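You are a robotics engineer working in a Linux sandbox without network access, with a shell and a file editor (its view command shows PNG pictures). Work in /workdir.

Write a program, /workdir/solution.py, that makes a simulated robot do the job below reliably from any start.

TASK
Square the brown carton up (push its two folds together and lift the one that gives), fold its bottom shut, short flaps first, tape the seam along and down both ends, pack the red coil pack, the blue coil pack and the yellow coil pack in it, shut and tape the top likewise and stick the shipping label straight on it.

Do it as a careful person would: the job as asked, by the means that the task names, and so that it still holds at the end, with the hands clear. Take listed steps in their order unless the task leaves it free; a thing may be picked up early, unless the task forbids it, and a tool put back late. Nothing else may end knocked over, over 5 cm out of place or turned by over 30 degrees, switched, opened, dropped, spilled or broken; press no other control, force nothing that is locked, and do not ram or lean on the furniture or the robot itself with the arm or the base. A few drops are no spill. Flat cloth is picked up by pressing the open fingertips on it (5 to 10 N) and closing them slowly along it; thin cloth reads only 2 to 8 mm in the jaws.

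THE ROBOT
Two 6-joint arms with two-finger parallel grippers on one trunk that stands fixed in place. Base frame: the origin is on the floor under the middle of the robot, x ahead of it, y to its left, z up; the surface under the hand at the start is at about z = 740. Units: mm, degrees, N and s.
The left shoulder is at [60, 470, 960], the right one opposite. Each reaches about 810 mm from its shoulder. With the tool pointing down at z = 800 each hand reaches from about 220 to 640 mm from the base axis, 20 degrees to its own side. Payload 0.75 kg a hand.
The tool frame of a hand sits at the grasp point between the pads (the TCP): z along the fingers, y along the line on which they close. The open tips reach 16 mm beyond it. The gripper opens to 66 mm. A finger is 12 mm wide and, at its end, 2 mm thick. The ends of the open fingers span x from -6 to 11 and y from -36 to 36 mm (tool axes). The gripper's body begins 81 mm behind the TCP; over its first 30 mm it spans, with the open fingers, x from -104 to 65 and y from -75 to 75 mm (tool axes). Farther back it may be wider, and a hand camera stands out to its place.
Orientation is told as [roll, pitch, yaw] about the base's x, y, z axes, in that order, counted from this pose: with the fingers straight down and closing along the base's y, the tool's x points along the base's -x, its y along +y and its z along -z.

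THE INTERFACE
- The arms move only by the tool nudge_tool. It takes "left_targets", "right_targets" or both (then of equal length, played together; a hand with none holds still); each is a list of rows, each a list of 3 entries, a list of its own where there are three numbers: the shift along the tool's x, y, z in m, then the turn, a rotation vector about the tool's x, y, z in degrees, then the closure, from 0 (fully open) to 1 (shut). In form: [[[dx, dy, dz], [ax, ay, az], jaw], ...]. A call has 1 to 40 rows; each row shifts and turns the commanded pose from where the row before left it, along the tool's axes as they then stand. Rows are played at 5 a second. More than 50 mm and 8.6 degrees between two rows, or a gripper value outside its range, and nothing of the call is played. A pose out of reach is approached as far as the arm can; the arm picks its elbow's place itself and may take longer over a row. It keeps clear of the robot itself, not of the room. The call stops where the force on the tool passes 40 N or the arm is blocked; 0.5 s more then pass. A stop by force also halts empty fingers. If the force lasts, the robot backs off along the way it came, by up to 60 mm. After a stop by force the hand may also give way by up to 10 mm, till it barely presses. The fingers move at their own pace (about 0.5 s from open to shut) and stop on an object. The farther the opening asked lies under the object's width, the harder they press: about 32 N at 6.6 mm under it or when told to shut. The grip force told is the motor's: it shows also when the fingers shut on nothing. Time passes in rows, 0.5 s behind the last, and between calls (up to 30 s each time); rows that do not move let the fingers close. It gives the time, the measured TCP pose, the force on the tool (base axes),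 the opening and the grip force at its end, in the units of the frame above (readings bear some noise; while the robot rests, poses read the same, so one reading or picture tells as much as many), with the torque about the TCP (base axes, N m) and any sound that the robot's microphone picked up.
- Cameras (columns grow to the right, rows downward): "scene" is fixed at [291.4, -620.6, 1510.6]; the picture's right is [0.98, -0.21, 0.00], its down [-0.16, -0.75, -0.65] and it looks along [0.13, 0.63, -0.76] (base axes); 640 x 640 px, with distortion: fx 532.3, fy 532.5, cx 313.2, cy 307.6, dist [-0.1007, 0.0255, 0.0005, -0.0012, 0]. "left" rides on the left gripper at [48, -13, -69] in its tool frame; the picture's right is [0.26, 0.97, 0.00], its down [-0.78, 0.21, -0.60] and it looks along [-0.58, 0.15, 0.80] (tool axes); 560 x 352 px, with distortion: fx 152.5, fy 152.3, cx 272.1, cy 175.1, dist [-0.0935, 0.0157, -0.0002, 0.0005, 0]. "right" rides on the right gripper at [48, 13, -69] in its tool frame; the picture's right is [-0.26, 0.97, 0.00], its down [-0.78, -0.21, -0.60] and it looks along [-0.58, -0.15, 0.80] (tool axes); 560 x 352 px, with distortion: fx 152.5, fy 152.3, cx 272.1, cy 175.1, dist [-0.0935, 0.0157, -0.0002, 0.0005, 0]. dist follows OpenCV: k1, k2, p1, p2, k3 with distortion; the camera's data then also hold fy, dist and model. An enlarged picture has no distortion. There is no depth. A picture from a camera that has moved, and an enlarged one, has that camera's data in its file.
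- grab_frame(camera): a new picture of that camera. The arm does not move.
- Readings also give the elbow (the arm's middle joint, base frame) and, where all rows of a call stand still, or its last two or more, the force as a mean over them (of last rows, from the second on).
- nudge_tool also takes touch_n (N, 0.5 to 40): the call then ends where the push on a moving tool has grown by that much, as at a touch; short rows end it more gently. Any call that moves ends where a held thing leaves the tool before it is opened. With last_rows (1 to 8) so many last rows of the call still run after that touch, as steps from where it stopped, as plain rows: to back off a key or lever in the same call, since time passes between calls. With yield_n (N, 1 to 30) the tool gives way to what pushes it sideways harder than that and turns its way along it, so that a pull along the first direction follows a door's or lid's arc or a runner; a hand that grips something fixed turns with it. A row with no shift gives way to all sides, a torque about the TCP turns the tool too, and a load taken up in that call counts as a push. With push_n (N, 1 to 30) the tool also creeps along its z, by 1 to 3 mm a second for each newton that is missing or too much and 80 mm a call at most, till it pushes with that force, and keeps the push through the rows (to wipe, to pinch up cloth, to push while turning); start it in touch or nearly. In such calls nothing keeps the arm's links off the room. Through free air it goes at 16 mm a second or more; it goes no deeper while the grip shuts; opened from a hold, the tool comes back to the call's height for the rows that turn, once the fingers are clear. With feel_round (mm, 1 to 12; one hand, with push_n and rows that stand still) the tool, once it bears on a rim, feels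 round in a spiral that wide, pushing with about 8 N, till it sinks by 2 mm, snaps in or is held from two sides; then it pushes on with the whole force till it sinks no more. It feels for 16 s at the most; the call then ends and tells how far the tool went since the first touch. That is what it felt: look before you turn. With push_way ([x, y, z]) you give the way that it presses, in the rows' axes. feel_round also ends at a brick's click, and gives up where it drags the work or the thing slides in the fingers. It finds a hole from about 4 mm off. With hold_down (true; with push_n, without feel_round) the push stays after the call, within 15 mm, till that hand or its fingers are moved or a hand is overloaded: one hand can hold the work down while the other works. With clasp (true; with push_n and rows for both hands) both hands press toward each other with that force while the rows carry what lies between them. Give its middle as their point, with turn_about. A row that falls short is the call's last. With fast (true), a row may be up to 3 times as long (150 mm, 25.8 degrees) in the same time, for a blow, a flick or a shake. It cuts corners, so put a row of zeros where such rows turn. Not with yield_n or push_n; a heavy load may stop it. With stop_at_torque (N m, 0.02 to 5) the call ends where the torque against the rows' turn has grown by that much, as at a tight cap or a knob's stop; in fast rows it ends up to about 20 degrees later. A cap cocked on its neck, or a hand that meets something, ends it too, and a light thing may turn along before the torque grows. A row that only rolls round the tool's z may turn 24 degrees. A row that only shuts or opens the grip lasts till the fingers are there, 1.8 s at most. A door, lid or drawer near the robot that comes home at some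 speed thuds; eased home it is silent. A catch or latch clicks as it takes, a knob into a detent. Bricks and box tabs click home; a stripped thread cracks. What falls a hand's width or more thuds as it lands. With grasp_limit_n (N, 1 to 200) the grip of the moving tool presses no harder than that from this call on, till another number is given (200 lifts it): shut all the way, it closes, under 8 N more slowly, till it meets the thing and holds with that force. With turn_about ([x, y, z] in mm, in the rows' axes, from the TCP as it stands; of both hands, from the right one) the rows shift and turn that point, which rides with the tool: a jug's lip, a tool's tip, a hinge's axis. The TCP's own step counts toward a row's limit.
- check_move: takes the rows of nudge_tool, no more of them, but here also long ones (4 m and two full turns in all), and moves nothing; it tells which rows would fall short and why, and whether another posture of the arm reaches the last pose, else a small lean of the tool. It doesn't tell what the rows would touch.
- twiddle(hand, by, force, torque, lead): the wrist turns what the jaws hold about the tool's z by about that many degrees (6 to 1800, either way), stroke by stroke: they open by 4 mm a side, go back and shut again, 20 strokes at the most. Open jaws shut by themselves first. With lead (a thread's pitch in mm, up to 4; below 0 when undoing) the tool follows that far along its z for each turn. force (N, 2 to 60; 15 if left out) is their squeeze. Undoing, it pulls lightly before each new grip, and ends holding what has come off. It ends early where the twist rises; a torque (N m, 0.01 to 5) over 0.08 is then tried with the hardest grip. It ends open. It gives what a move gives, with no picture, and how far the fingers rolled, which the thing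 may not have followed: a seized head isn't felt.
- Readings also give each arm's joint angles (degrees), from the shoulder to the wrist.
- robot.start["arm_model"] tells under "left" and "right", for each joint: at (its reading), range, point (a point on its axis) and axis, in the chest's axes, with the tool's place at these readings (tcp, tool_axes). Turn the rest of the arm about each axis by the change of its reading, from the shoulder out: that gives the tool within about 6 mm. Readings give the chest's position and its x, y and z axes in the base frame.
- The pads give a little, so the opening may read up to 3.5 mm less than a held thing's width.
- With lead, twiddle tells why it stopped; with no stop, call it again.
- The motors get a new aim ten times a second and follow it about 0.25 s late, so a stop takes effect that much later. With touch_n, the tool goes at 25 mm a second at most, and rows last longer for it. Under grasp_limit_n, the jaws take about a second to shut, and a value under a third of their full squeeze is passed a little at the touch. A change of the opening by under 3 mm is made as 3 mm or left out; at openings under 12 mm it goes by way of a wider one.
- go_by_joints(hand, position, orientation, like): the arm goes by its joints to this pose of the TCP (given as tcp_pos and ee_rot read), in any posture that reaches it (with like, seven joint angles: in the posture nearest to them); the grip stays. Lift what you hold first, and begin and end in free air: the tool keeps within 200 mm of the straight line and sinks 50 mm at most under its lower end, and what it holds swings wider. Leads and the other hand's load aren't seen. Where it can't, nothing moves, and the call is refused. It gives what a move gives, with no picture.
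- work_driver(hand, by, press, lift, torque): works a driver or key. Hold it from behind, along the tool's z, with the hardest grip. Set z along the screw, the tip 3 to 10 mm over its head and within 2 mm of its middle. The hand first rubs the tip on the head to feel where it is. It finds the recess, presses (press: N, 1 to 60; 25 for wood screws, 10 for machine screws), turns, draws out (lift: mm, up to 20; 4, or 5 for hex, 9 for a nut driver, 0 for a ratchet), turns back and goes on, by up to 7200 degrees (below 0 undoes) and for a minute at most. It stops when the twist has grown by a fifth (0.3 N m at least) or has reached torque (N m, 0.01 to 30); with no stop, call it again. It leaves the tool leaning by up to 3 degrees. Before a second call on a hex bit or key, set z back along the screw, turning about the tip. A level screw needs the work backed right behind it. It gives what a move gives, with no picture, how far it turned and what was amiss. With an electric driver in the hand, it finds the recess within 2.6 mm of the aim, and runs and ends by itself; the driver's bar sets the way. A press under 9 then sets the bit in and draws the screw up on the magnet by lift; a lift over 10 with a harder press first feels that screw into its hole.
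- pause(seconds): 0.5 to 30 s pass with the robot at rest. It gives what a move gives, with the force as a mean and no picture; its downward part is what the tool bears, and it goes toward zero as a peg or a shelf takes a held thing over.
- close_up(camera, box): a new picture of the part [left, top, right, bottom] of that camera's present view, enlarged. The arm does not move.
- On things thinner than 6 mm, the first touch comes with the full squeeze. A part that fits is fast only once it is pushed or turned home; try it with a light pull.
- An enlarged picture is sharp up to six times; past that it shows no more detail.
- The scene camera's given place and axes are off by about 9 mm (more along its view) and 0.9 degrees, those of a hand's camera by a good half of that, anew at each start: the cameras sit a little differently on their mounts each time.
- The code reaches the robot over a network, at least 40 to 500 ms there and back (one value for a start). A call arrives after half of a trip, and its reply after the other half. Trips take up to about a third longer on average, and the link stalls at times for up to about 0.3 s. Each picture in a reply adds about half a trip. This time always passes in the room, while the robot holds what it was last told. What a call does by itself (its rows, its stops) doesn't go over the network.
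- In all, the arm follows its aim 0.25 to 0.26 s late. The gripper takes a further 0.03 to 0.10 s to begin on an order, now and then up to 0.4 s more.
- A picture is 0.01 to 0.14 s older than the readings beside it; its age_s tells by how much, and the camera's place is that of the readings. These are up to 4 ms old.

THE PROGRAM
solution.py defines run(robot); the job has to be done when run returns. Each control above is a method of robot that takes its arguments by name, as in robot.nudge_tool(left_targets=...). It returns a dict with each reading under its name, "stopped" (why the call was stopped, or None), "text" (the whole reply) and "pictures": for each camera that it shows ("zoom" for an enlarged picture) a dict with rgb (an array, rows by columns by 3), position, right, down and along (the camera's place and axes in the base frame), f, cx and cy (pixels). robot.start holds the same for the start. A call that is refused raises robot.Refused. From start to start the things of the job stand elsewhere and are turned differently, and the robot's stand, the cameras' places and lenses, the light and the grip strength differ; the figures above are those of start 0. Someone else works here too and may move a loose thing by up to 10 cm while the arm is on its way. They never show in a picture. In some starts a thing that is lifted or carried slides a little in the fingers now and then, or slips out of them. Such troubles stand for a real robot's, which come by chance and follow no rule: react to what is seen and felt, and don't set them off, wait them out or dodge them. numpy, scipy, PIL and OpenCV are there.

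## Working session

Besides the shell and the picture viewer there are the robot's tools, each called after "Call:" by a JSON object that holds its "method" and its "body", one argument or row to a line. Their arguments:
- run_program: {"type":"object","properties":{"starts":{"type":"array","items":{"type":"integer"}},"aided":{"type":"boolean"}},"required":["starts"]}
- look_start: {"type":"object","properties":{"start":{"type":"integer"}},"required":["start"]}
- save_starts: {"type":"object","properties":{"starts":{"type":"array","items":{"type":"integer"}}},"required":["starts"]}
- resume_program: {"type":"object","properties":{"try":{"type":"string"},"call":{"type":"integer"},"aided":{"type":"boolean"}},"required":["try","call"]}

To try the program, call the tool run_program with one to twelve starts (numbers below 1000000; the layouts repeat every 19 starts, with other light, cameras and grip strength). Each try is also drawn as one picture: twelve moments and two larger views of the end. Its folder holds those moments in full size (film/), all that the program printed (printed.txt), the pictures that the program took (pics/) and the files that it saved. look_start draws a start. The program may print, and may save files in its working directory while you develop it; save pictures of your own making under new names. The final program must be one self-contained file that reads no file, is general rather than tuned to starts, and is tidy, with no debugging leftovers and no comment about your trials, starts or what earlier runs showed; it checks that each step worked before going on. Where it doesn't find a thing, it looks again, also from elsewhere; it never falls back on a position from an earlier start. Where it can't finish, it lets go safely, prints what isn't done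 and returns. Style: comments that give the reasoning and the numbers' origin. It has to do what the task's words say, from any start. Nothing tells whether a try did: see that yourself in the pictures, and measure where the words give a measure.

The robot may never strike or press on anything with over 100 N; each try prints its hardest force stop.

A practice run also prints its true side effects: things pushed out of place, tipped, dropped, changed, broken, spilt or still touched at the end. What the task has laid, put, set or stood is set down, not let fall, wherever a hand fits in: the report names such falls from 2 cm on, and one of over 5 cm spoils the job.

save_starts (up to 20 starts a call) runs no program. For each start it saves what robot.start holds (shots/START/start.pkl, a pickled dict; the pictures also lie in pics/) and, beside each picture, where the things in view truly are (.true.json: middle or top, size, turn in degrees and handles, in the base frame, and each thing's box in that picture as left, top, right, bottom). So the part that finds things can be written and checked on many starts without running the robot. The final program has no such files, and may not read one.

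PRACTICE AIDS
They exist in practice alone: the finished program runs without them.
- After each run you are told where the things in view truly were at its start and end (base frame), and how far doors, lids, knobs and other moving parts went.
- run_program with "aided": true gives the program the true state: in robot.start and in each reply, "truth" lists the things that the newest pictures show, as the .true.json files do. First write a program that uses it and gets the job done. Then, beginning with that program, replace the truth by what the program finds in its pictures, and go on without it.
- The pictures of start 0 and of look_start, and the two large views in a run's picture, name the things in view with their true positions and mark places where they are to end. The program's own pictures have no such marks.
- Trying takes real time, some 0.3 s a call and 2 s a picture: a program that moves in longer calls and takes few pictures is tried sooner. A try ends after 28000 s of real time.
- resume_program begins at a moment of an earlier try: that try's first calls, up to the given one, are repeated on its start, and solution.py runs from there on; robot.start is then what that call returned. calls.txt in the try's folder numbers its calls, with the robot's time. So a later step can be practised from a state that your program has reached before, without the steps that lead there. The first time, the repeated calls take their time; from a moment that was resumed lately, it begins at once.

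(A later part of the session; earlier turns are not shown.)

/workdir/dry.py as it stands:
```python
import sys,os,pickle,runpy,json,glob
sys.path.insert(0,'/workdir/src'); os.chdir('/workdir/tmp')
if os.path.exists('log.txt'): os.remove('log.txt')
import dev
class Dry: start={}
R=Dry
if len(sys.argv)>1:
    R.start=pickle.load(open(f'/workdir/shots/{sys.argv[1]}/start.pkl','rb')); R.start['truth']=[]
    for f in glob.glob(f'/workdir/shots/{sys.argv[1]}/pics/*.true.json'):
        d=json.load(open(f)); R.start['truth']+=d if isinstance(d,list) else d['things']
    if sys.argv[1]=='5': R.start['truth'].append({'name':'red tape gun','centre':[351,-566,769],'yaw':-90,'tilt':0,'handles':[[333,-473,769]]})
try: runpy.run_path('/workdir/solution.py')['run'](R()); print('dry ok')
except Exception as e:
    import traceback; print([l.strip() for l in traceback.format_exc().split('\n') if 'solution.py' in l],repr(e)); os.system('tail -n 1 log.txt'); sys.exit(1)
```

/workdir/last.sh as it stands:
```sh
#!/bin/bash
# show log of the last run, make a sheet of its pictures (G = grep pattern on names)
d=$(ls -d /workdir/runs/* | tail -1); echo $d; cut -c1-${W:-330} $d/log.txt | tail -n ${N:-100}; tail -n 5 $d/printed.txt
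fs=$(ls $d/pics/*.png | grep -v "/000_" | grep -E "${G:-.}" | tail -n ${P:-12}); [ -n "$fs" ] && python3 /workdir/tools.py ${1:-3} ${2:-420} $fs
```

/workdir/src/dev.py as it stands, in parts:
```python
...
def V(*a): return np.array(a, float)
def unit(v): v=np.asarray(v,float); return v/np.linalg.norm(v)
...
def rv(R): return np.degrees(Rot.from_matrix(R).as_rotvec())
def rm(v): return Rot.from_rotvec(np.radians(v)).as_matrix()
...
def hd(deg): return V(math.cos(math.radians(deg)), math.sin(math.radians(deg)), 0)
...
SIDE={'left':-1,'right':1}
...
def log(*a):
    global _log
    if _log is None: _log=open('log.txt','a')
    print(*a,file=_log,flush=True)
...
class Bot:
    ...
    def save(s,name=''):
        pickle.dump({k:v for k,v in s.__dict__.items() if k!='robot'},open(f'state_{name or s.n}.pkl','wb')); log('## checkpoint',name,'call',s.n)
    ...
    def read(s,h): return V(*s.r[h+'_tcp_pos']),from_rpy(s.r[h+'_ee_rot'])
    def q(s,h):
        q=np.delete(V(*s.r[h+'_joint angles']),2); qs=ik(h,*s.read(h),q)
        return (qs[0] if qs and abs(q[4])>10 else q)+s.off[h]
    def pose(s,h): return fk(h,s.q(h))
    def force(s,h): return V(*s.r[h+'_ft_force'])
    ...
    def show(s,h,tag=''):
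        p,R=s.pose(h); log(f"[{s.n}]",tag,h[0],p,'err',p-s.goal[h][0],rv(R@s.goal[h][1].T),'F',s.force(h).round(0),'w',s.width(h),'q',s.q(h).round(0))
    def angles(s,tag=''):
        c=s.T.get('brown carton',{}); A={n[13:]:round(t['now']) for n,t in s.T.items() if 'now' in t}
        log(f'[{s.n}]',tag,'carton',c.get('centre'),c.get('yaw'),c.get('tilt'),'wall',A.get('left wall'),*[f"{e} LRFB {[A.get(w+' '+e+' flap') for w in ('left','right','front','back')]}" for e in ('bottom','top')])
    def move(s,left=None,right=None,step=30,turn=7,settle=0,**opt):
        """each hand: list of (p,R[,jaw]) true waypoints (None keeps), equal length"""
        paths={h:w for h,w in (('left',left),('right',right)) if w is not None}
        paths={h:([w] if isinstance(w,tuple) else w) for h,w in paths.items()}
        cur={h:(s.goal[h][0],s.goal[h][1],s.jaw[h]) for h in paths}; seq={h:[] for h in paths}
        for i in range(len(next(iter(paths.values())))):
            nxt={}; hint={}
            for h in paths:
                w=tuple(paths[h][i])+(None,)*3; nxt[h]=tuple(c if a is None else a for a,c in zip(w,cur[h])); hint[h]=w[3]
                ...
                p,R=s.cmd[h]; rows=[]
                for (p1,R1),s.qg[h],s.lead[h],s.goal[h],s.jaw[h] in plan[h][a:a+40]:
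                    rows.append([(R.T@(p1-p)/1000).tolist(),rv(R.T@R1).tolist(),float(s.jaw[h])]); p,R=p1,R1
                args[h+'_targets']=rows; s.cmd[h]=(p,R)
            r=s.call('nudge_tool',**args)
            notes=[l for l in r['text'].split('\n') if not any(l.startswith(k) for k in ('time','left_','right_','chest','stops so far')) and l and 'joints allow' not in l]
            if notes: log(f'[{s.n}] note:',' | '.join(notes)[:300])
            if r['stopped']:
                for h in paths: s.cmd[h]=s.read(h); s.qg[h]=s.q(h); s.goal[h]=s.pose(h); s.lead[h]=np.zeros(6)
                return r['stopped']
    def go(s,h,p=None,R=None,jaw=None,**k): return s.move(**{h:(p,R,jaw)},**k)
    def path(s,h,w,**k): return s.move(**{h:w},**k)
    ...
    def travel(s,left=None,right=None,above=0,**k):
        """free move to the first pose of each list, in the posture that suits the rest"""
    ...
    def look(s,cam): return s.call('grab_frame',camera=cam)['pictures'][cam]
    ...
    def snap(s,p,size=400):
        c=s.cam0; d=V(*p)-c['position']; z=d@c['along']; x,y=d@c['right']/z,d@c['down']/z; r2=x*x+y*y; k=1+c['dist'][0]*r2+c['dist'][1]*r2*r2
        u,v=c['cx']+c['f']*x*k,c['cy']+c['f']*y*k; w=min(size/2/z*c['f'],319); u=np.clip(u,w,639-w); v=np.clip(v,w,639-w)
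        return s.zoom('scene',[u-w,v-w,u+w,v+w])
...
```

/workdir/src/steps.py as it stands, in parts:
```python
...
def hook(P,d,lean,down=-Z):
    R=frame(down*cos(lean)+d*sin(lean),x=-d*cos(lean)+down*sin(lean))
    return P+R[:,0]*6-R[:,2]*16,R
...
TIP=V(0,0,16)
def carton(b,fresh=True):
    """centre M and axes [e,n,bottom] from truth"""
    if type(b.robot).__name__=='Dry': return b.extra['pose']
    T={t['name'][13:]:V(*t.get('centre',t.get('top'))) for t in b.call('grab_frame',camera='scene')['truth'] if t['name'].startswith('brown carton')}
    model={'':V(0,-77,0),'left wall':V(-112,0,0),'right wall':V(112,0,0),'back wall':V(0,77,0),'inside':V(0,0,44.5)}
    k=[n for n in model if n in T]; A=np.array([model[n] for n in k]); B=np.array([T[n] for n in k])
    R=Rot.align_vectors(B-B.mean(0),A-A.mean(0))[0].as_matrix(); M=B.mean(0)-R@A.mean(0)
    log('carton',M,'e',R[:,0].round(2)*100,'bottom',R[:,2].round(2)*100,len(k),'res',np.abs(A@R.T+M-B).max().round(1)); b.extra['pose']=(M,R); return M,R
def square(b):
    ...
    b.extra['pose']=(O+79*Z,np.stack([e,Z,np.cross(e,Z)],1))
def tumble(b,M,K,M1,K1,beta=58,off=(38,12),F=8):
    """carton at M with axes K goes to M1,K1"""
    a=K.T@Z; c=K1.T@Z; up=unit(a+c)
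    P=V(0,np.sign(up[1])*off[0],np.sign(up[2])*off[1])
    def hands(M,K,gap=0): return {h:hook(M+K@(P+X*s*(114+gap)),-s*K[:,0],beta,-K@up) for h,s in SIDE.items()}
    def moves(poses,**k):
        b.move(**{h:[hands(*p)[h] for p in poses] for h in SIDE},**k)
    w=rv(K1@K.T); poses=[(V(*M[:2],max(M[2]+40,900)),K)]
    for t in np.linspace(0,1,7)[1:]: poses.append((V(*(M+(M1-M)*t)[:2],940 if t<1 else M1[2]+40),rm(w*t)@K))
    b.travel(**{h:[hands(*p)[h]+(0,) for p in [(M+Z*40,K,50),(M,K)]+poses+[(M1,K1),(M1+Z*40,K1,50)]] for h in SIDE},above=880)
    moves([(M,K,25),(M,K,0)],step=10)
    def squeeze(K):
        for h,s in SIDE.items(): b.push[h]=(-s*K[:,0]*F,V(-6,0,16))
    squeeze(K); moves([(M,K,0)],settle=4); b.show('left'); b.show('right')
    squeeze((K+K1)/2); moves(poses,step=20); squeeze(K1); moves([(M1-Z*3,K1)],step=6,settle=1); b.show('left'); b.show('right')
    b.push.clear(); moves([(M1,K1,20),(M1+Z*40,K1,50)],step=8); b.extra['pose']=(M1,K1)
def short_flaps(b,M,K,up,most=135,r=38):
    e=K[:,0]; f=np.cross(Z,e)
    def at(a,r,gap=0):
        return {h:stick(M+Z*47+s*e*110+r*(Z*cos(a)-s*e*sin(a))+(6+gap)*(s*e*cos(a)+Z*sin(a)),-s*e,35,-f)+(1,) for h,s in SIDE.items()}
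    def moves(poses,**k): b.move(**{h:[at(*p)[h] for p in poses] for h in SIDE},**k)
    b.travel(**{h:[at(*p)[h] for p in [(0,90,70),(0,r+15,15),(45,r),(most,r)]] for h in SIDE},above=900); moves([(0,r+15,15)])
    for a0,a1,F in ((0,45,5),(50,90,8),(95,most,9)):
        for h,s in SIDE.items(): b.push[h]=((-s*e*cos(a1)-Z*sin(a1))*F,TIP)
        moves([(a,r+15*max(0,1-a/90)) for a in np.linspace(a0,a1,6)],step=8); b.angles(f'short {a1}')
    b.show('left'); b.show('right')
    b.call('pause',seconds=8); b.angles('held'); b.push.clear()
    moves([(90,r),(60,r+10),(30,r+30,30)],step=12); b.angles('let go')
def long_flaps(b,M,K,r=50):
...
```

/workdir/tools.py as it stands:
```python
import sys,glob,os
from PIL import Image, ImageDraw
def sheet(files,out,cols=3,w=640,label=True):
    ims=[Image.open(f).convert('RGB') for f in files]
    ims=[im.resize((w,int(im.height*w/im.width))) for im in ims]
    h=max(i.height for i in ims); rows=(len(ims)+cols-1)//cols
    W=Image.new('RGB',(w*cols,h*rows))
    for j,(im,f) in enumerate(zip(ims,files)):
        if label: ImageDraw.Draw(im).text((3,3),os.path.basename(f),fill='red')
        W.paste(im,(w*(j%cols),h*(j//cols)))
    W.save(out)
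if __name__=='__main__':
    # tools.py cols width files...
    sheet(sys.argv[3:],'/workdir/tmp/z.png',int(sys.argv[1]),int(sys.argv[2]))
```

View /workdir/tmp/z.png

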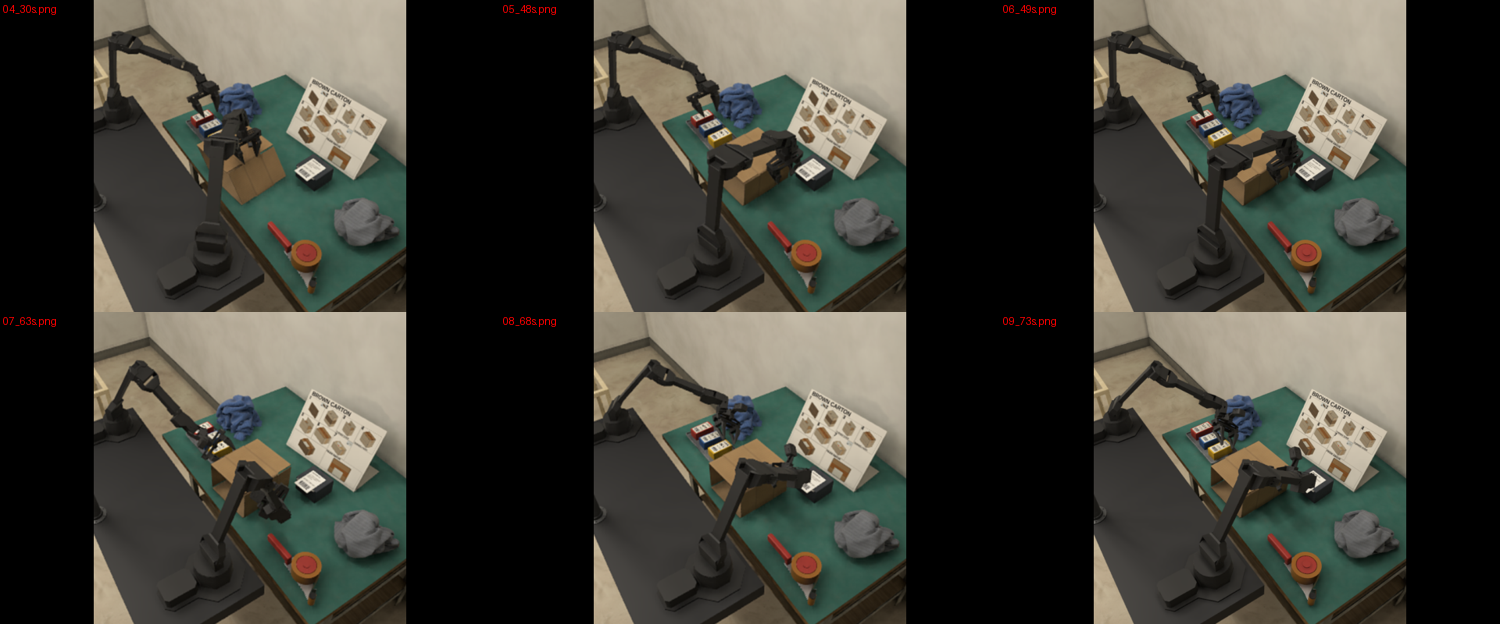

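```bash
cd /workdir; python3 - <<'EOF'
s=open('src/steps.py').read()
s=s.replace("""    squeeze((K+K1)/2); moves(poses,step=20); squeeze(K1)""","""    for p in [(M+Z*15,K)]+poses: squeeze(p[1]); moves([p],step=15); b.show('left'); b.show('right'); b.angles()
    squeeze(K1)""")
s=s.replace("off=(38,12),F=8","off=(38,12),F=12")
s=s.replace("R=Rot.align_vectors(B-B.mean(0),A-A.mean(0))[0].as_matrix(); M=B.mean(0)-R@A.mean(0)","""R=Rot.align_vectors(B-B.mean(0),A-A.mean(0))[0].as_matrix(); M=B.mean(0)-R@A.mean(0)
    i=np.abs(R[2]).argmax(); R=Rot.align_vectors([Z*np.sign(R[2,i])],[R[:,i]])[0].as_matrix()@R""")
open('src/steps.py','w').write(s)
s=open('src/dev.py').read()
s=s.replace("                return r['stopped']\n    def go(","                if not may_stop: raise RuntimeError('stopped')\n                return r['stopped']\n    def go(").replace("step=30,turn=7,settle=0,**opt","step=30,turn=7,settle=0,may_stop=False,**opt")
s=s.replace("s.qg[h]=s.q(h); s.goal[h]=s.pose(h); s.lead[h]=np.zeros(6)\n                if not","s.qg[h]=s.q(h); s.goal[h]=s.pose(h); s.lead[h]=np.zeros(6); s.pushed[h]=0*Z\n                if not")
open('src/dev.py','w').write(s)
EOF
cat > solution.py <<'EOF'
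import sys; sys.path.insert(0,'/workdir/src')
from steps import *
def run(robot):
    b=Bot(robot,'/workdir/runs/029_start5/state_sq.pkl')
    M,K=carton(b); e=hd(-90)
    tumble(b,M,K,V(380,-110,866),np.stack([e,np.cross(Z,e),Z],1)); b.angles(); b.snap(M,600)
    M,K=carton(b); b.save('stand')
EOF
python3 dry.py
```

```text
dry ok
```

Call:
{"method": "resume_program", "body": {
  "try": "029_start5",
  "call": 16,
  "aided": true
}}

```text
start 5: the program crashed; ended at 75 s after 14 calls; force stops 1, the hardest at 40 N; side effects: none; picture: runs/031_start5/film.png
truly, at the start (base frame, mm): brown carton middle [412.0, -144.0, 742.0], turned -83.0 degrees; red coil pack middle [423.0, 302.0, 766.0], turned -88.0 degrees; brown carton inside top [368.0, -150.0, 819.0], turned -83.0 degrees; blue coil pack middle [425.0, 214.0, 766.0], turned -90.0 degrees; yellow coil pack middle [426.0, 126.0, 766.0], turned -87.0 degrees; shipping label middle [619.0, -307.0, 815.0], turned -84.0 degrees; grey pack tray middle [425.0, 214.0, 747.0], turned -89.0 degrees; brown carton front bottom flap middle [324.0, -156.0, 742.0], turned to 0.0 degrees (shut 90.0, open 0.0); brown carton left bottom flap middle [324.0, -121.0, 749.0], turned to 0.0 degrees (shut 90.0, open 0.0); brown carton left wall middle [408.0, -110.0, 749.0], turned to 2.0 degrees (shut 90.0, open 0.0); brown carton back bottom flap middle [344.0, -305.0, 751.0], turned to 0.2 degrees (shut 90.0, open 0.0); brown carton back wall middle [432.0, -293.0, 751.0], turned to 178.0 degrees (shut 90.0, open 0.0); blue work shirt middle [625.0, 288.0, 784.0], its own corners (two of the hem, then the upper outer ends) [[533.0, 280.0, 743.0], [636.0, 306.0, 742.0], [545.0, 164.0, 752.0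], [558.0, 347.0, 741.0]], the middle of its top edge [734.0, 257.0, 745.0], 12% lying open; brown carton right wall middle [436.0, -328.0, 744.0], turned to 2.0 degrees (shut 90.0, open 0.0); brown carton left top flap middle [492.0, -99.0, 749.0], turned to 0.0 degrees (shut 90.0, open 0.0); brown carton front top flap middle [501.0, -133.0, 742.0], turned to 0.0 degrees (shut 90.0, open 0.0)
truly, at the end (base frame, mm): brown carton middle [419.0, -139.0, 745.0], turned -83.0 degrees; red coil pack middle [423.0, 302.0, 766.0], turned -88.0 degrees; blue coil pack middle [425.0, 214.0, 766.0], turned -90.0 degrees; yellow coil pack middle [426.0, 126.0, 766.0], turned -87.0 degrees; shipping label middle [619.0, -307.0, 815.0], turned -84.0 degrees; brown carton left wall middle [412.0, -35.0, 822.0], turned to 84.1 degrees (shut 90.0, open 0.0); brown carton back wall middle [432.0, -153.0, 898.0], turned to 95.9 degrees (shut 90.0, open 0.0); brown carton back bottom flap middle [344.0, -163.0, 904.0], turned to 0.3 degrees (shut 90.0, open 0.0); brown carton left top flap middle [496.0, -24.0, 816.0], turned to -0.0 degrees (shut 90.0, open 0.0); brown carton left bottom flap middle [328.0, -45.0, 828.0], turned to -0.0 degrees (shut 90.0, open 0.0); brown carton right wall middle [439.0, -257.0, 821.0], turned to 84.1 degrees (shut 90.0, open 0.0); brown carton back top flap middle [519.0, -142.0, 892.0], turned to 0.0 degrees (shut 90.0, open 0.0); brown carton right bottom flap middle [355.0, -267.0, 827.0], turned to 0.1 degrees (shut 90.0, open 0.0); brown carton right top flap middle [523.0, -247.0, 815.0], turned to -0.0 degrees (shut 90.0, open 0.0); brown carton front bottom flap middle [331.0, -149.0, 752.0], turned to 0.1 degrees (shut 90.0, open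 0.0); brown carton front top flap middle [507.0, -128.0, 742.0], turned to 4.1 degrees (shut 90.0, open 0.0)
truly, parts that move: brown carton front bottom flap turns from 90 (shut) to 0 (open) degrees: 0 at the start, 0 to 0.1 on the way, 0.1 at the end; brown carton left bottom flap turns from 90 (shut) to 0 (open) degrees: 0 at the start, 0 to 0 on the way, -0 at the end; brown carton left wall turns from 90 (shut) to 0 (open) degrees: 2 at the start, 2 to 87.2 on the way, 84.1 at the end; brown carton back bottom flap turns from 90 (shut) to 0 (open) degrees: 0.2 at the start, 0.2 to 0.3 on the way, 0.3 at the end; brown carton back wall turns from 90 (shut) to 0 (open) degrees: 178 at the start, 92.9 to 178 on the way, 95.9 at the end; brown carton right wall turns from 90 (shut) to 0 (open) degrees: 2 at the start, 2 to 87.2 on the way, 84.1 at the end; brown carton left top flap turns from 90 (shut) to 0 (open) degrees: 0 at the start, 0 to 0 on the way, -0 at the end; brown carton front top flap turns from 90 (shut) to 0 (open) degrees: 0 at the start, 0 to 4.1 on the way, 4.1 at the end
Traceback (most recent call last):
  File "solution.py", line 6, in run
    tumble(b,M,K,V(380,-110,866),np.stack([e,np.cross(Z,e),Z],1)); b.angles(); b.snap(M,600)
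    ~~~~~~^^^^^^^^^^^^^^^^^^^^^^^^^^^^^^^^^^^^^^^^^^^^^^^^^^^^^^^
  File "/workdir/src/steps.py", line 55, in tumble
    squeeze(K1); moves([(M1-Z*3,K1)],step=6,settle=1); b.show('left'); b.show('right')
                 ~~~~~^^^^^^^^^^^^^^^^^^^^^^^^^^^^^^^
  File "/workdir/src/steps.py", line 46, in moves
    b.move(**{h:[hands(*p)[h] for p in poses] for h in SIDE},**k)
    ~~~~~~^^^^^^^^^^^^^^^^^^^^^^^^^^^^^^^^^^^^^^^^^^^^^^^^^^^^^^^
  File "/workdir/src/dev.py", line 150, in move
    if not may_stop: raise RuntimeError('stopped')
                     ^^^^^^^^^^^^^^^^^^^^^^^^^^^^^
RuntimeError: stopped
```

```bash
cd /workdir; W=130 G=zoom ./last.sh 2 500
```

```text
/workdir/runs/031_start5
resumed /workdir/runs/029_start5/state_sq.pkl 16
carton [ 420.  -148.5  818.5] e [ 11. -99.  -0.] bottom [-99. -11.   0.] 4 res 5.5
[21]  l [393.1 -21.9 859.9] err [ 1.4 -1.8  1. ] [ 0.4 -0.6 -0.1] F [-8. 20.  4.] w 66.0 q [ 54.  36. 106. -11. -30. -43.]
[21]  r [ 418.9 -278.5  857.6] err [-0.8  1.6 -1.3] [ 0.5  0.5 -0.2] F [  6. -11.  -3.] w 66.0 q [  3.  25. 131. -80. -62. -24.]
[22]  l [387.6 -30.1 880.8] err [ -4.1 -10.1   6.9] [-0.6 -1.2 -1.6] F [ 0.  1. -8.] w 66.0 q [ 55.  33. 106. -13. -28. -41.]
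[22]  r [ 413.8 -272.   873.9] err [-5.9  8.1 -0. ] [0.6 0.3 1.5] F [ 8. -2. -7.] w 66.0 q [  4.  22. 131. -83. -62. -21.]
[22]  carton [429.0, -137.0, 774.0] -78.0 17 wall 67 bottom LRFB [0, 0, 0, 0] top LRFB [0, 0, 1, 0]
[23]  l [384.9 -29.6 943.9] err [-6.8 -9.5  3.5] [-0.6 -1.2 -1.2] F [-1.  2. -9.] w 66.0 q [ 55.  25. 105. -16. -20. -37.]
[23]  r [ 411.8 -269.9  941.4] err [-7.9 10.1  1. ] [0.8 0.5 2.1] F [-1. -1. -8.] w 66.0 q [  4.  10. 130. -90. -62.  -6.]
[23]  carton [419.0, -139.0, 742.0] -83.0 0 wall 81 bottom LRFB [0, 0, 0, 0] top LRFB [0, 0, 1, 0]
[24]  l [389.3 -21.9 980.8] err [-8.7 -9.2 -3.5] [-0.3  0.4 -1.2] F [-1.  0. -5.] w 66.0 q [ 51.  20.  99. -89. -16.  46.]
[24]  r [ 415.3 -264.9  983. ] err [-6.5  8.2  1.8] [1.2 0.1 1.4] F [ 1. -0. -9.] w 66.0 q [   5.    5.  123. -102.  -63.   25.]
[24]  carton [419.0, -139.0, 742.0] -83.0 0 wall 81 bottom LRFB [0, 0, 0, 0] top LRFB [0, 0, 1, 0]
[25]  l [397.  -14.8 983.6] err [-7.8 -9.3 -1.1] [-0.3  0.1 -0.9] F [-11.  11.  -1.] w 66.0 q [  47.   22.   93. -110.  -28.   78.
[25]  r [ 419.1 -257.   981.9] err [-4.9  9.3  2.3] [1.5 0.6 1. ] F [-10.  -2.  -1.] w 66.0 q [   6.    9.  116. -109.  -67.   45.
[25]  carton [419.0, -139.0, 742.0] -83.0 0 wall 81 bottom LRFB [0, 0, 0, 0] top LRFB [0, 0, 1, 0]
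[26]  l [404.   -7.4 981.4] err [-7.4 -8.8 -0.2] [-0.6  0.4 -0.5] F [-13.  10.  -1.] w 66.0 q [  43.   25.   88. -114.  -41.   93.
[26]  r [ 420.4 -250.1  978.6] err [-5.1  9.6  2.8] [1.4 0.5 0.8] F [-11.  -2.   0.] w 66.0 q [   7.   13.  110. -114.  -72.   62.
[26]  carton [419.0, -139.0, 742.0] -83.0 0 wall 81 bottom LRFB [0, 0, 0, 0] top LRFB [0, 0, 1, 0]
[27]  l [409.4  -1.  976.2] err [-7.3 -9.1  1. ] [-0.9  0.4 -0.7] F [-14.  10.   0.] w 66.0 q [  39.   30.   82. -113.  -53.  103.
[27]  r [ 422.4 -242.2  973.4] err [-3.2 10.9  3.3] [1.6 0.6 0.4] F [-11.  -2.  -1.] w 66.0 q [   8.   18.  105. -116.  -78.   77.
[27]  carton [419.0, -139.0, 742.0] -83.0 0 wall 81 bottom LRFB [0, 0, 0, 0] top LRFB [0, 0, 1, 0]
[28]  l [412.7   4.6 967.4] err [-7.2 -9.9  1.5] [-0.9  0.3 -0.5] F [-14.   9.   1.] w 66.0 q [  36.   35.   76. -110.  -64.  112.
[28]  r [ 420.4 -236.6  965.2] err [-3.6 10.3  2.4] [1.4 0.5 0.5] F [-12.  -2.   1.] w 66.0 q [   8.   23.  100. -116.  -84.   90.
[28]  carton [419.0, -139.0, 742.0] -83.0 0 wall 81 bottom LRFB [0, 0, 0, 0] top LRFB [0, 0, 1, 0]
[29]  l [414.4   9.9 925.1] err [ -6.  -10.8   4.7] [-0.9  0.  -0. ] F [-14.   9.   3.] w 66.0 q [  34.   44.   73. -105.  -72.  1
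[29]  r [ 420.  -229.8  932.7] err [-0.4 10.9 12.3] [ 2.6 -0.8  0.1] F [-12.  -3.  11.] w 64.5 q [   9.   31.   98. -114.  -88.   
[29]  carton [419.0, -139.0, 742.0] -83.0 0 wall 82 bottom LRFB [0, 0, 0, 0] top LRFB [0, 0, 1, 0]
[30] note: stopped in row 8 (right hand): the force on the tool passed its limit at 40 N (the readings are from after the stop); t
    ~~~~~~^^^^^^^^^^^^^^^^^^^^^^^^^^^^^^^^^^^^^^^^^^^^^^^^^^^^^^^
  File "/workdir/src/dev.py", line 150, in move
    if not may_stop: raise RuntimeError('stopped')
                     ^^^^^^^^^^^^^^^^^^^^^^^^^^^^^
RuntimeError: stopped
```

```bash
cd /workdir; cat > solution.py <<'EOF'
import sys; sys.path.insert(0,'/workdir/src')
from steps import *
def run(robot):
    b=Bot(robot,'/workdir/runs/029_start5/state_sq.pkl')
    M,K=carton(b); up=unit(V(0,1,1)); P=V(0,25,8)
    def hands(M,K,gap=0,beta=58): return {h:hook(M+K@(P+X*s*(114+gap)),-s*K[:,0],beta,-K@up)+(0,) for h,s in SIDE.items()}
    def moves(poses,**k): b.move(**{h:[hands(*p)[h] for p in poses] for h in SIDE},**k)
    def tell(t):
        w={n:b.T.get('brown carton '+n+' wall',{}) for n in ('left','right')}
        log(t,[(w[n].get('centre'),w[n].get('now')) for n in w],[(b.pose(h)[0]-b.goal[h][0]).round(0) for h in SIDE],[b.force(h).round(0) for h in SIDE])
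    b.travel(**{h:[hands(*p)[h] for p in [(M+Z*40,K,50),(M,K)]] for h in SIDE},above=880)
    moves([(M,K,25),(M,K,3)],step=10); b.look('left'); b.look('right'); tell('near')
    for F in (2,4,6,8):
        for h,s in SIDE.items(): b.push[h]=(-s*K[:,0]*F,V(-6,0,16))
        moves([(M,K,0)],settle=2); tell(F)
    for z in range(4,25,4):
        moves([(M+Z*z,K,0)],step=2); tell(f'z{z}')
    b.look('left'); b.look('right'); b.snap(M,500)
EOF
python3 dry.py
```

```text
dry ok
```

Call:
{"method": "resume_program", "body": {
  "try": "029_start5",
  "call": 16,
  "aided": true
}}

```text
start 5: the program ran to its end; ended at 73 s after 19 calls; force stops 0; side effects: order carton right is still touched; order carton left is still touched; picture: runs/032_start5/film.png
truly, at the start (base frame, mm): brown carton middle [412.0, -144.0, 742.0], turned -83.0 degrees; red coil pack middle [423.0, 302.0, 766.0], turned -88.0 degrees; brown carton inside top [368.0, -150.0, 819.0], turned -83.0 degrees; blue coil pack middle [425.0, 214.0, 766.0], turned -90.0 degrees; yellow coil pack middle [426.0, 126.0, 766.0], turned -87.0 degrees; shipping label middle [619.0, -307.0, 815.0], turned -84.0 degrees; grey pack tray middle [425.0, 214.0, 747.0], turned -89.0 degrees; brown carton front bottom flap middle [324.0, -156.0, 742.0], turned to 0.0 degrees (shut 90.0, open 0.0); brown carton left bottom flap middle [324.0, -121.0, 749.0], turned to 0.0 degrees (shut 90.0, open 0.0); brown carton left wall middle [408.0, -110.0, 749.0], turned to 2.0 degrees (shut 90.0, open 0.0); brown carton back bottom flap middle [344.0, -305.0, 751.0], turned to 0.2 degrees (shut 90.0, open 0.0); brown carton back wall middle [432.0, -293.0, 751.0], turned to 178.0 degrees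 (shut 90.0, open 0.0); blue work shirt middle [625.0, 288.0, 784.0], its own corners (two of the hem, then the upper outer ends) [[533.0, 280.0, 743.0], [636.0, 306.0, 742.0], [545.0, 164.0, 752.0], [558.0, 347.0, 741.0]], the middle of its top edge [734.0, 257.0, 745.0], 12% lying open; brown carton right wall middle [436.0, -328.0, 744.0], turned to 2.0 degrees (shut 90.0, open 0.0); brown carton left top flap middle [492.0, -99.0, 749.0], turned to 0.0 degrees (shut 90.0, open 0.0); brown carton front top flap middle [501.0, -133.0, 742.0], turned to 0.0 degrees (shut 90.0, open 0.0)
truly, at the end (base frame, mm): brown carton middle [420.0, -149.0, 742.0], turned -84.0 degrees; red coil pack middle [423.0, 302.0, 766.0], turned -88.0 degrees; blue coil pack middle [425.0, 214.0, 766.0], turned -90.0 degrees; yellow coil pack middle [426.0, 126.0, 766.0], turned -87.0 degrees; shipping label middle [619.0, -307.0, 815.0], turned -84.0 degrees; brown carton left wall middle [409.0, -38.0, 819.0], turned to 89.9 degrees (shut 90.0, open 0.0); brown carton right wall middle [431.0, -261.0, 819.0], turned to 89.9 degrees (shut 90.0, open 0.0); brown carton right bottom flap middle [347.0, -269.0, 818.0], turned to -0.0 degrees (shut 90.0, open 0.0); brown carton left bottom flap middle [324.0, -47.0, 819.0], turned to -0.0 degrees (shut 90.0, open 0.0); brown carton left top flap middle [493.0, -29.0, 819.0], turned to -0.0 degrees (shut 90.0, open 0.0); brown carton right top flap middle [516.0, -252.0, 818.0], turned to -0.0 degrees (shut 90.0, open 0.0); brown carton back wall middle [420.0, -149.0, 895.0], turned to 90.1 degrees (shut 90.0, open 0.0); brown carton back bottom flap middle [332.0, -158.0, 895.0], turned to 0.3 degrees (shut 90.0, open 0.0); brown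 carton back top flap middle [508.0, -140.0, 895.0], turned to 0.0 degrees (shut 90.0, open 0.0); brown carton front bottom flap middle [332.0, -158.0, 742.0], turned to 0.1 degrees (shut 90.0, open 0.0); label feeder middle [644.0, -305.0, 777.0], turned -84.0 degrees
truly, parts that move: brown carton front bottom flap turns from 90 (shut) to 0 (open) degrees: 0 at the start, 0 to 0.1 on the way, 0.1 at the end; brown carton left bottom flap turns from 90 (shut) to 0 (open) degrees: 0 at the start, 0 to 0 on the way, -0 at the end; brown carton left wall turns from 90 (shut) to 0 (open) degrees: 2 at the start, 2 to 89.9 on the way, 89.9 at the end; brown carton back bottom flap turns from 90 (shut) to 0 (open) degrees: 0.2 at the start, 0.2 to 0.3 on the way, 0.3 at the end; brown carton back wall turns from 90 (shut) to 0 (open) degrees: 178 at the start, 90.1 to 178 on the way, 90.1 at the end; brown carton right wall turns from 90 (shut) to 0 (open) degrees: 2 at the start, 2 to 89.9 on the way, 89.9 at the end; brown carton left top flap turns from 90 (shut) to 0 (open) degrees: 0 at the start, 0 to 0 on the way, -0 at the end; brown carton front top flap turns from 90 (shut) to 0 (open) degrees: 0 at the start, 0 to 0 on the way, 0 at the end
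```

```bash
cd /workdir; W=230 P=5 ./last.sh 3 500 | sed 's/array//g; s/\.0//g'
```

```text
/workdir/runs/032_start5
resumed /workdir/runs/029_start5/state_sq.pkl 16
carton [ 420.  -148.5  818.5] e [ 11. -99.  -0.] bottom [-99. -11.   0.] 4 res 5.5
near [([408, -37, 819], 85.6), ([432, -260, 818], 85.6)] [([ 0.,  2., -3.]), ([0., 1., 0.])] [([-7., 11.,  4.]), ([ 4., -2., -1.])]
2 [([408, -36, 819], 87.3), ([436, -258, 819], 87.3)] [([-1., -1., -3.]), ([-2.,  2., -1.])] [([-9., 11.,  5.]), ([ 2., -1., -1.])]
4 [([408, -36, 819], 87.5), ([437, -258, 819], 87.5)] [([ 1., -1., -2.]), ([-2.,  2., -1.])] [([-8., 14.,  4.]), ([ 7., -3., -1.])]
6 [([408, -36, 819], 87.6), ([437, -258, 819], 87.6)] [([ 1., -1., -2.]), ([-2.,  2., -1.])] [([-4., 13.,  4.]), ([ 1., -4.,  1.])]
8 [([408, -37, 819], 88.1), ([435, -259, 819], 88.1)] [([ 1., -1., -1.]), ([-3.,  1., -2.])] [([-5., 13.,  5.]), ([ 3., -8., -4.])]
z4 [([408, -38, 819], 89), ([432, -260, 819], 89)] [([ 2., -2., -3.]), ([-2.,  1., -2.])] [([  1.,   7., -10.]), ([ 6., -8., -9.])]
z8 [([409, -38, 819], 89.4), ([432, -260, 819], 89.4)] [([ 3., -2., -1.]), ([-2.,  1., -0.])] [([  4.,   2., -10.]), ([  9.,  -9., -10.])]
z12 [([409, -38, 819], 89.5), ([432, -261, 819], 89.5)] [([ 3., -2., -1.]), ([-2.,  1.,  0.])] [([  4.,   1., -10.]), ([ 9., -8., -9.])]
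z16 [([409, -38, 819], 89.7), ([432, -261, 819], 89.7)] [([ 4., -2., -1.]), ([-3.,  1., -1.])] [([  6.,  -1., -10.]), ([ 8., -8., -9.])]
z20 [([409, -38, 819], 89.8), ([432, -261, 819], 89.8)] [([ 3., -2.,  1.]), ([-3.,  1., -1.])] [([  6.,  -1., -10.]), ([ 8., -8., -9.])]
z24 [([409, -38, 819], 89.9), ([431, -261, 819], 89.9)] [([ 3., -2., -1.]), ([-3.,  1., -1.])] [([  6.,  -1., -10.]), ([ 8., -7., -9.])]
```

View /workdir/tmp/z.png

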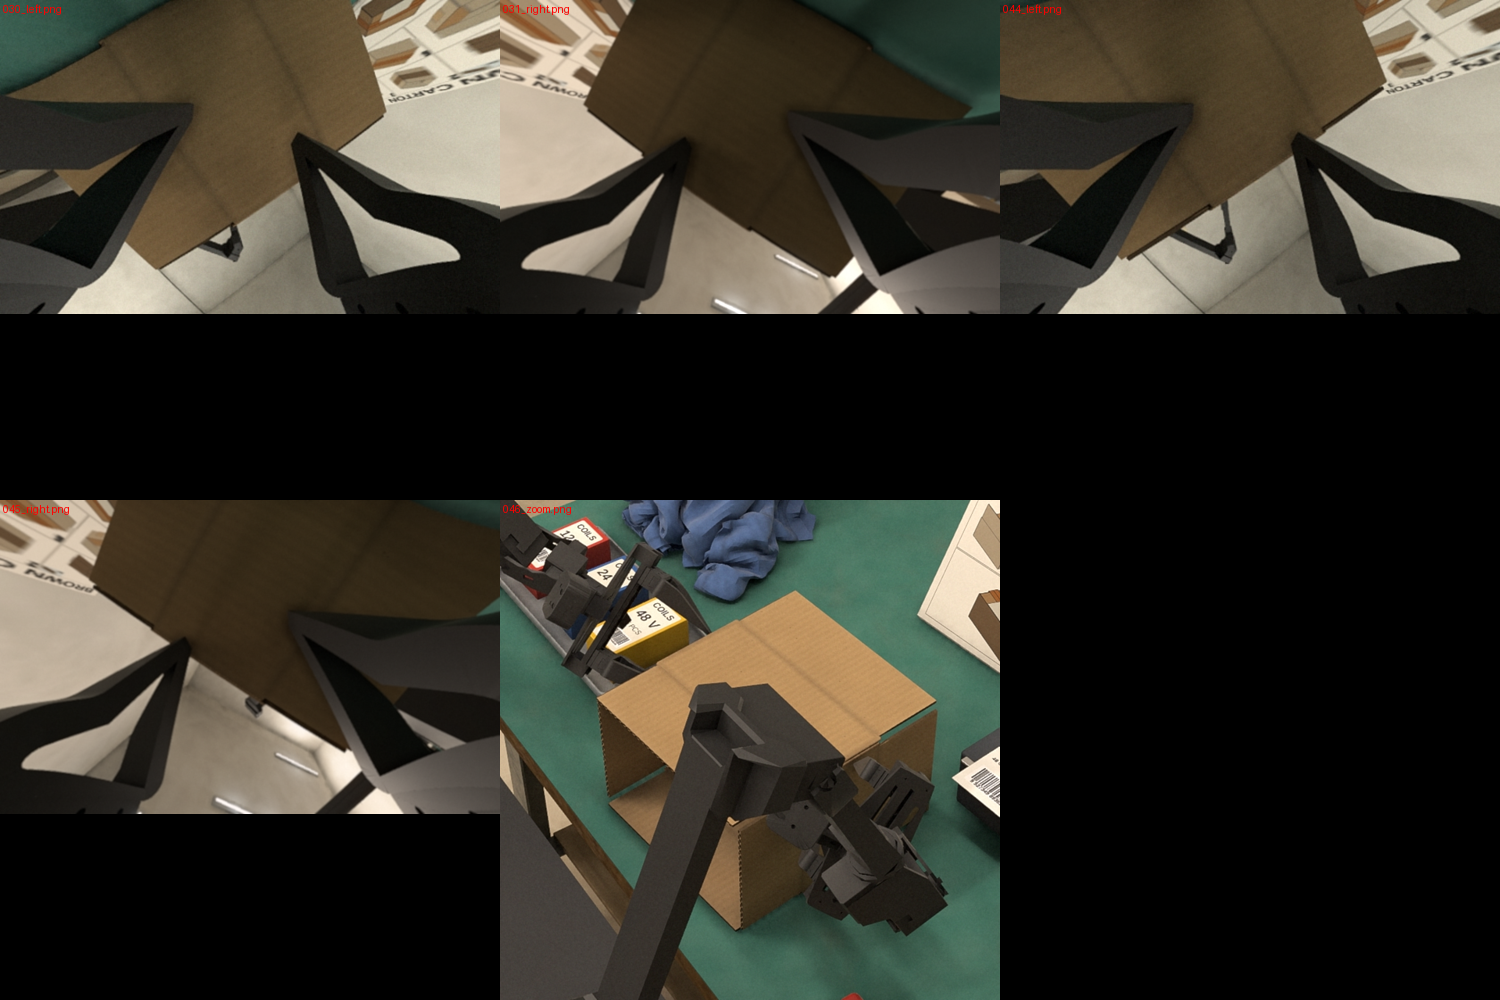

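```bash
cd /workdir
cat > solution.py <<'EOF'
import sys; sys.path.insert(0,'/workdir/src')
from steps import *
def run(robot):
    b=Bot(robot,'/workdir/runs/029_start5/state_sq.pkl')
    M,K=carton(b); P=V(0,52,0)
    def hands(M,K,gap=0,beta=58): return {h:hook(M+K@(P+X*s*(114+gap)),-s*K[:,0],beta)+(0.1,) for h,s in SIDE.items()}
    def moves(poses,**k): b.move(**{h:[hands(*p)[h] for p in poses] for h in SIDE},**k)
    def tell(t):
        w={n:b.T.get('brown carton '+n+' wall',{}) for n in ('left','right')}
        log(t,[(w[n].get('centre'),w[n].get('now')) for n in w],[(b.pose(h)[0]-b.goal[h][0]).round(0) for h in SIDE],[b.force(h).round(0) for h in SIDE])
    b.travel(**{h:[hands(*p)[h] for p in [(M+Z*40,K,50,90),(M,K,0,90)]] for h in SIDE},above=880)
    for beta in (90,80,65):
        moves([(M,K,15,beta),(M,K,3,beta)],step=10); tell(f'near {beta}')
        for h,s in SIDE.items(): b.push[h]=(-s*K[:,0]*9,V(-6,0,16))
        moves([(M,K,0,beta)],settle=4); tell('F')
        for z in (7,14):
            moves([(M+Z*z,K,0,beta)],step=2); tell(f'z{z}')
        moves([(M,K,0,beta)],step=2); b.push.clear(); moves([(M,K,15,beta)],step=4)
EOF
python3 dry.py
```

```text
dry ok
```

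Call:
{"method": "resume_program", "body": {
  "try": "029_start5",
  "call": 16,
  "aided": true
}}

```text
start 5: the program ran to its end; ended at 86 s after 20 calls; force stops 0; side effects: none; picture: runs/033_start5/film.png
truly, at the start (base frame, mm): brown carton middle [412.0, -144.0, 742.0], turned -83.0 degrees; red coil pack middle [423.0, 302.0, 766.0], turned -88.0 degrees; brown carton inside top [368.0, -150.0, 819.0], turned -83.0 degrees; blue coil pack middle [425.0, 214.0, 766.0], turned -90.0 degrees; yellow coil pack middle [426.0, 126.0, 766.0], turned -87.0 degrees; shipping label middle [619.0, -307.0, 815.0], turned -84.0 degrees; grey pack tray middle [425.0, 214.0, 747.0], turned -89.0 degrees; brown carton front bottom flap middle [324.0, -156.0, 742.0], turned to 0.0 degrees (shut 90.0, open 0.0); brown carton left bottom flap middle [324.0, -121.0, 749.0], turned to 0.0 degrees (shut 90.0, open 0.0); brown carton left wall middle [408.0, -110.0, 749.0], turned to 2.0 degrees (shut 90.0, open 0.0); brown carton back bottom flap middle [344.0, -305.0, 751.0], turned to 0.2 degrees (shut 90.0, open 0.0); brown carton back wall middle [432.0, -293.0, 751.0], turned to 178.0 degrees (shut 90.0, open 0.0); blue work shirt middle [625.0, 288.0, 784.0], its own corners (two of the hem, then the upper outer ends) [[533.0, 280.0, 743.0], [636.0, 306.0, 742.0], [545.0, 164.0, 752.0], [558.0, 347.0, 741.0]], the middle of its top edge [734.0, 257.0, 745.0], 12% lying open; brown carton right wall middle [436.0, -328.0, 744.0], turned to 2.0 degrees (shut 90.0, open 0.0); brown carton left top flap middle [492.0, -99.0, 749.0], turned to 0.0 degrees (shut 90.0, open 0.0); brown carton front top flap middle [501.0, -133.0, 742.0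], turned to 0.0 degrees (shut 90.0, open 0.0)
truly, at the end (base frame, mm): brown carton middle [422.0, -158.0, 742.0], turned -84.0 degrees; red coil pack middle [423.0, 302.0, 766.0], turned -88.0 degrees; blue coil pack middle [425.0, 214.0, 766.0], turned -90.0 degrees; yellow coil pack middle [426.0, 126.0, 766.0], turned -87.0 degrees; shipping label middle [619.0, -307.0, 815.0], turned -84.0 degrees; brown carton right wall middle [433.0, -266.0, 819.0], turned to 92.3 degrees (shut 90.0, open 0.0); brown carton left wall middle [410.0, -43.0, 819.0], turned to 92.3 degrees (shut 90.0, open 0.0); brown carton right bottom flap middle [349.0, -274.0, 819.0], turned to -0.0 degrees (shut 90.0, open 0.0); brown carton left bottom flap middle [326.0, -52.0, 819.0], turned to -0.0 degrees (shut 90.0, open 0.0); brown carton left top flap middle [495.0, -35.0, 819.0], turned to -0.0 degrees (shut 90.0, open 0.0); brown carton right top flap middle [518.0, -257.0, 819.0], turned to -0.0 degrees (shut 90.0, open 0.0); brown carton back wall middle [421.0, -151.0, 895.0], turned to 87.7 degrees (shut 90.0, open 0.0); brown carton back bottom flap middle [333.0, -160.0, 895.0], turned to 0.3 degrees (shut 90.0, open 0.0); brown carton back top flap middle [510.0, -142.0, 895.0], turned to 0.0 degrees (shut 90.0, open 0.0); brown carton front bottom flap middle [334.0, -167.0, 742.0], turned to 0.2 degrees (shut 90.0, open 0.0); label feeder middle [644.0, -305.0, 777.0], turned -84.0 degrees
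truly, parts that move: brown carton front bottom flap turns from 90 (shut) to 0 (open) degrees: 0 at the start, 0 to 0.2 on the way, 0.2 at the end; brown carton left bottom flap turns from 90 (shut) to 0 (open) degrees: 0 at the start, 0 to 0 on the way, -0 at the end; brown carton left wall turns from 90 (shut) to 0 (open) degrees: 2 at the start, 2 to 95.6 on the way, 92.3 at the end; brown carton back bottom flap turns from 90 (shut) to 0 (open) degrees: 0.2 at the start, 0.2 to 0.3 on the way, 0.3 at the end; brown carton back wall turns from 90 (shut) to 0 (open) degrees: 178 at the start, 84.4 to 178 on the way, 87.7 at the end; brown carton right wall turns from 90 (shut) to 0 (open) degrees: 2 at the start, 2 to 95.6 on the way, 92.3 at the end; brown carton left top flap turns from 90 (shut) to 0 (open) degrees: 0 at the start, 0 to 0 on the way, -0 at the end; brown carton front top flap turns from 90 (shut) to 0 (open) degrees: 0 at the start, 0 to 0 on the way, 0 at the end
```

```bash
cd /workdir; W=230 P=5 ./last.sh 3 500 | sed 's/array//g; s/\.0//g'
```

```text
/workdir/runs/033_start5
resumed /workdir/runs/029_start5/state_sq.pkl 16
carton [ 420.  -148.5  818.5] e [ 11. -99.  -0.] bottom [-99. -11.   0.] 4 res 5.5
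near 90 [([408, -37, 819], 86.3), ([432, -259, 818], 86.3)] [([-1.,  1., -3.]), ([ 1.,  1., -0.])] [([-9.,  9.,  7.]), ([ 5., -2., -1.])]
F [([410, -36, 819], 87), ([432, -259, 818], 87)] [([ 1.,  1., -3.]), ([ 1., -1., -1.])] [([-12.,  24.,   6.]), ([  6., -14.,   1.])]
z7 [([411, -38, 820], 88.7), ([433, -261, 824], 88.7)] [([ 1., -0., -8.]), ([ 1., -0., -2.])] [([  6.,   4., -10.]), ([ 11., -10., -10.])]
z14 [([410, -38, 827], 88.6), ([432, -261, 831], 88.6)] [([ 1., -1., -8.]), ([ 1., -0., -3.])] [([  9.,   4., -13.]), ([ 11., -12., -10.])]
near 80 [([410, -38, 819], 89.4), ([432, -261, 819], 89.4)] [([-1., -0., -6.]), ([-0.,  2., -1.])] [([-8., 10.,  4.]), ([ 11.,  -2., -10.])]
F [([411, -42, 820], 95), ([433, -264, 819], 95)] [([ 0., -1., -4.]), ([-0.,  1., -1.])] [([-13.,  20.,   4.]), ([ 11., -10.,  -7.])]
z7 [([411, -42, 825], 95.6), ([433, -265, 825], 95.6)] [([ 0., -1., -6.]), ([ 0.,  1., -2.])] [([  3.,   6., -10.]), ([ 12., -10., -10.])]
z14 [([412, -42, 833], 95.6), ([433, -265, 833], 95.6)] [([ 1., -1., -4.]), ([ 0.,  1., -1.])] [([ 10.,  -0., -10.]), ([12., -8., -8.])]
near 65 [([411, -43, 819], 92.3), ([433, -266, 819], 92.3)] [([-1.,  2., -4.]), ([-1., -0., -2.])] [([-9., 10.,  4.]), ([11., -0., -7.])]
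F [([411, -41, 819], 93.9), ([433, -264, 819], 93.9)] [([-0., -1., -1.]), ([-1.,  2., -1.])] [([-12.,  18.,   5.]), ([-0., -7., -5.])]
z7 [([411, -41, 819], 93.8), ([433, -264, 819], 93.8)] [([ 1., -2., -5.]), ([-1.,  2., -1.])] [([ 3.,  5., -8.]), ([12., -8., -7.])]
z14 [([410, -42, 819], 93.8), ([433, -264, 819], 93.8)] [([ 1., -2., -5.]), ([-3.,  2., -2.])] [([ 0.,  7., -9.]), ([ 6., -6., -7.])]
```

```bash
cd /workdir
python3 - <<'EOF'
s=open('src/steps.py').read()
i=s.index('def tumble'); j=s.index('def short_flaps')
s=s[:i]+'''def tumble(b,M,K,M1,K1,P,down,beta=83,F=10,jaw=.15):
    """carton at M with axes K goes to M1,K1; P contact middle and down (camera side) in the carton's axes"""
    def hands(M,K,gap=0): return {h:hook(M+K@(P+X*s*(114+gap)+down*-8.5),-s*K[:,0],beta,K@down)+(jaw,) for h,s in SIDE.items()}
    def moves(poses,**k): b.move(**{h:[hands(*p)[h] for p in poses] for h in SIDE},**k)
    def squeeze(K):
        for h,s in SIDE.items(): b.push[h]=(-s*K[:,0]*F+Z*1.1,TIP)
    w=rv(K1@K.T); poses=[(V(*M[:2],max(M[2]+30,880)),K)]
    for t in np.linspace(0,1,7)[1:]: poses.append((V(*(M+(M1-M)*t)[:2],915 if t<1 else max(M1[2]+30,860)),rm(w*t)@K))
    b.travel(**{h:[hands(*p)[h] for p in [(M+Z*30,K,40),(M,K)]+poses+[(M1,K1),(M1+Z*40,K1,50)]] for h in SIDE},above=880)
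    moves([(M,K,20),(M,K,0)],step=8)
    squeeze(K); moves([(M,K,0)],settle=4); b.show('left'); b.show('right')
    for p in poses: squeeze(p[1]); moves([p],step=12)
    b.angles('turned')
    moves([(M1-Z*4,K1)],step=6,settle=1); b.show('left'); b.show('right')
    b.push.clear(); moves([(M1,K1,15),(M1+Z*40,K1,45)],step=8); b.extra['pose']=(M1,K1)
'''+s[j:]
open('src/steps.py','w').write(s)
EOF
cat > solution.py <<'EOF'
import sys; sys.path.insert(0,'/workdir/src')
from steps import *
def run(robot):
    b=Bot(robot,'/workdir/runs/029_start5/state_sq.pkl')
    M,K=carton(b); e=hd(-90)
    tumble(b,M,K,V(380,-110,866),np.stack([e,np.cross(Z,e),Z],1),V(0,42,5),-Y); b.angles(); b.snap(M,600)
    M,K=carton(b); b.save('stand')
    short_flaps(b,M,K,1); b.snap(M+Z*50,500); M,K=carton(b); b.save('short')
    long_flaps(b,M,K); b.snap(M+Z*50,500); M,K=carton(b); b.save('long')
EOF
python3 dry.py
```

```text
dry ok
```

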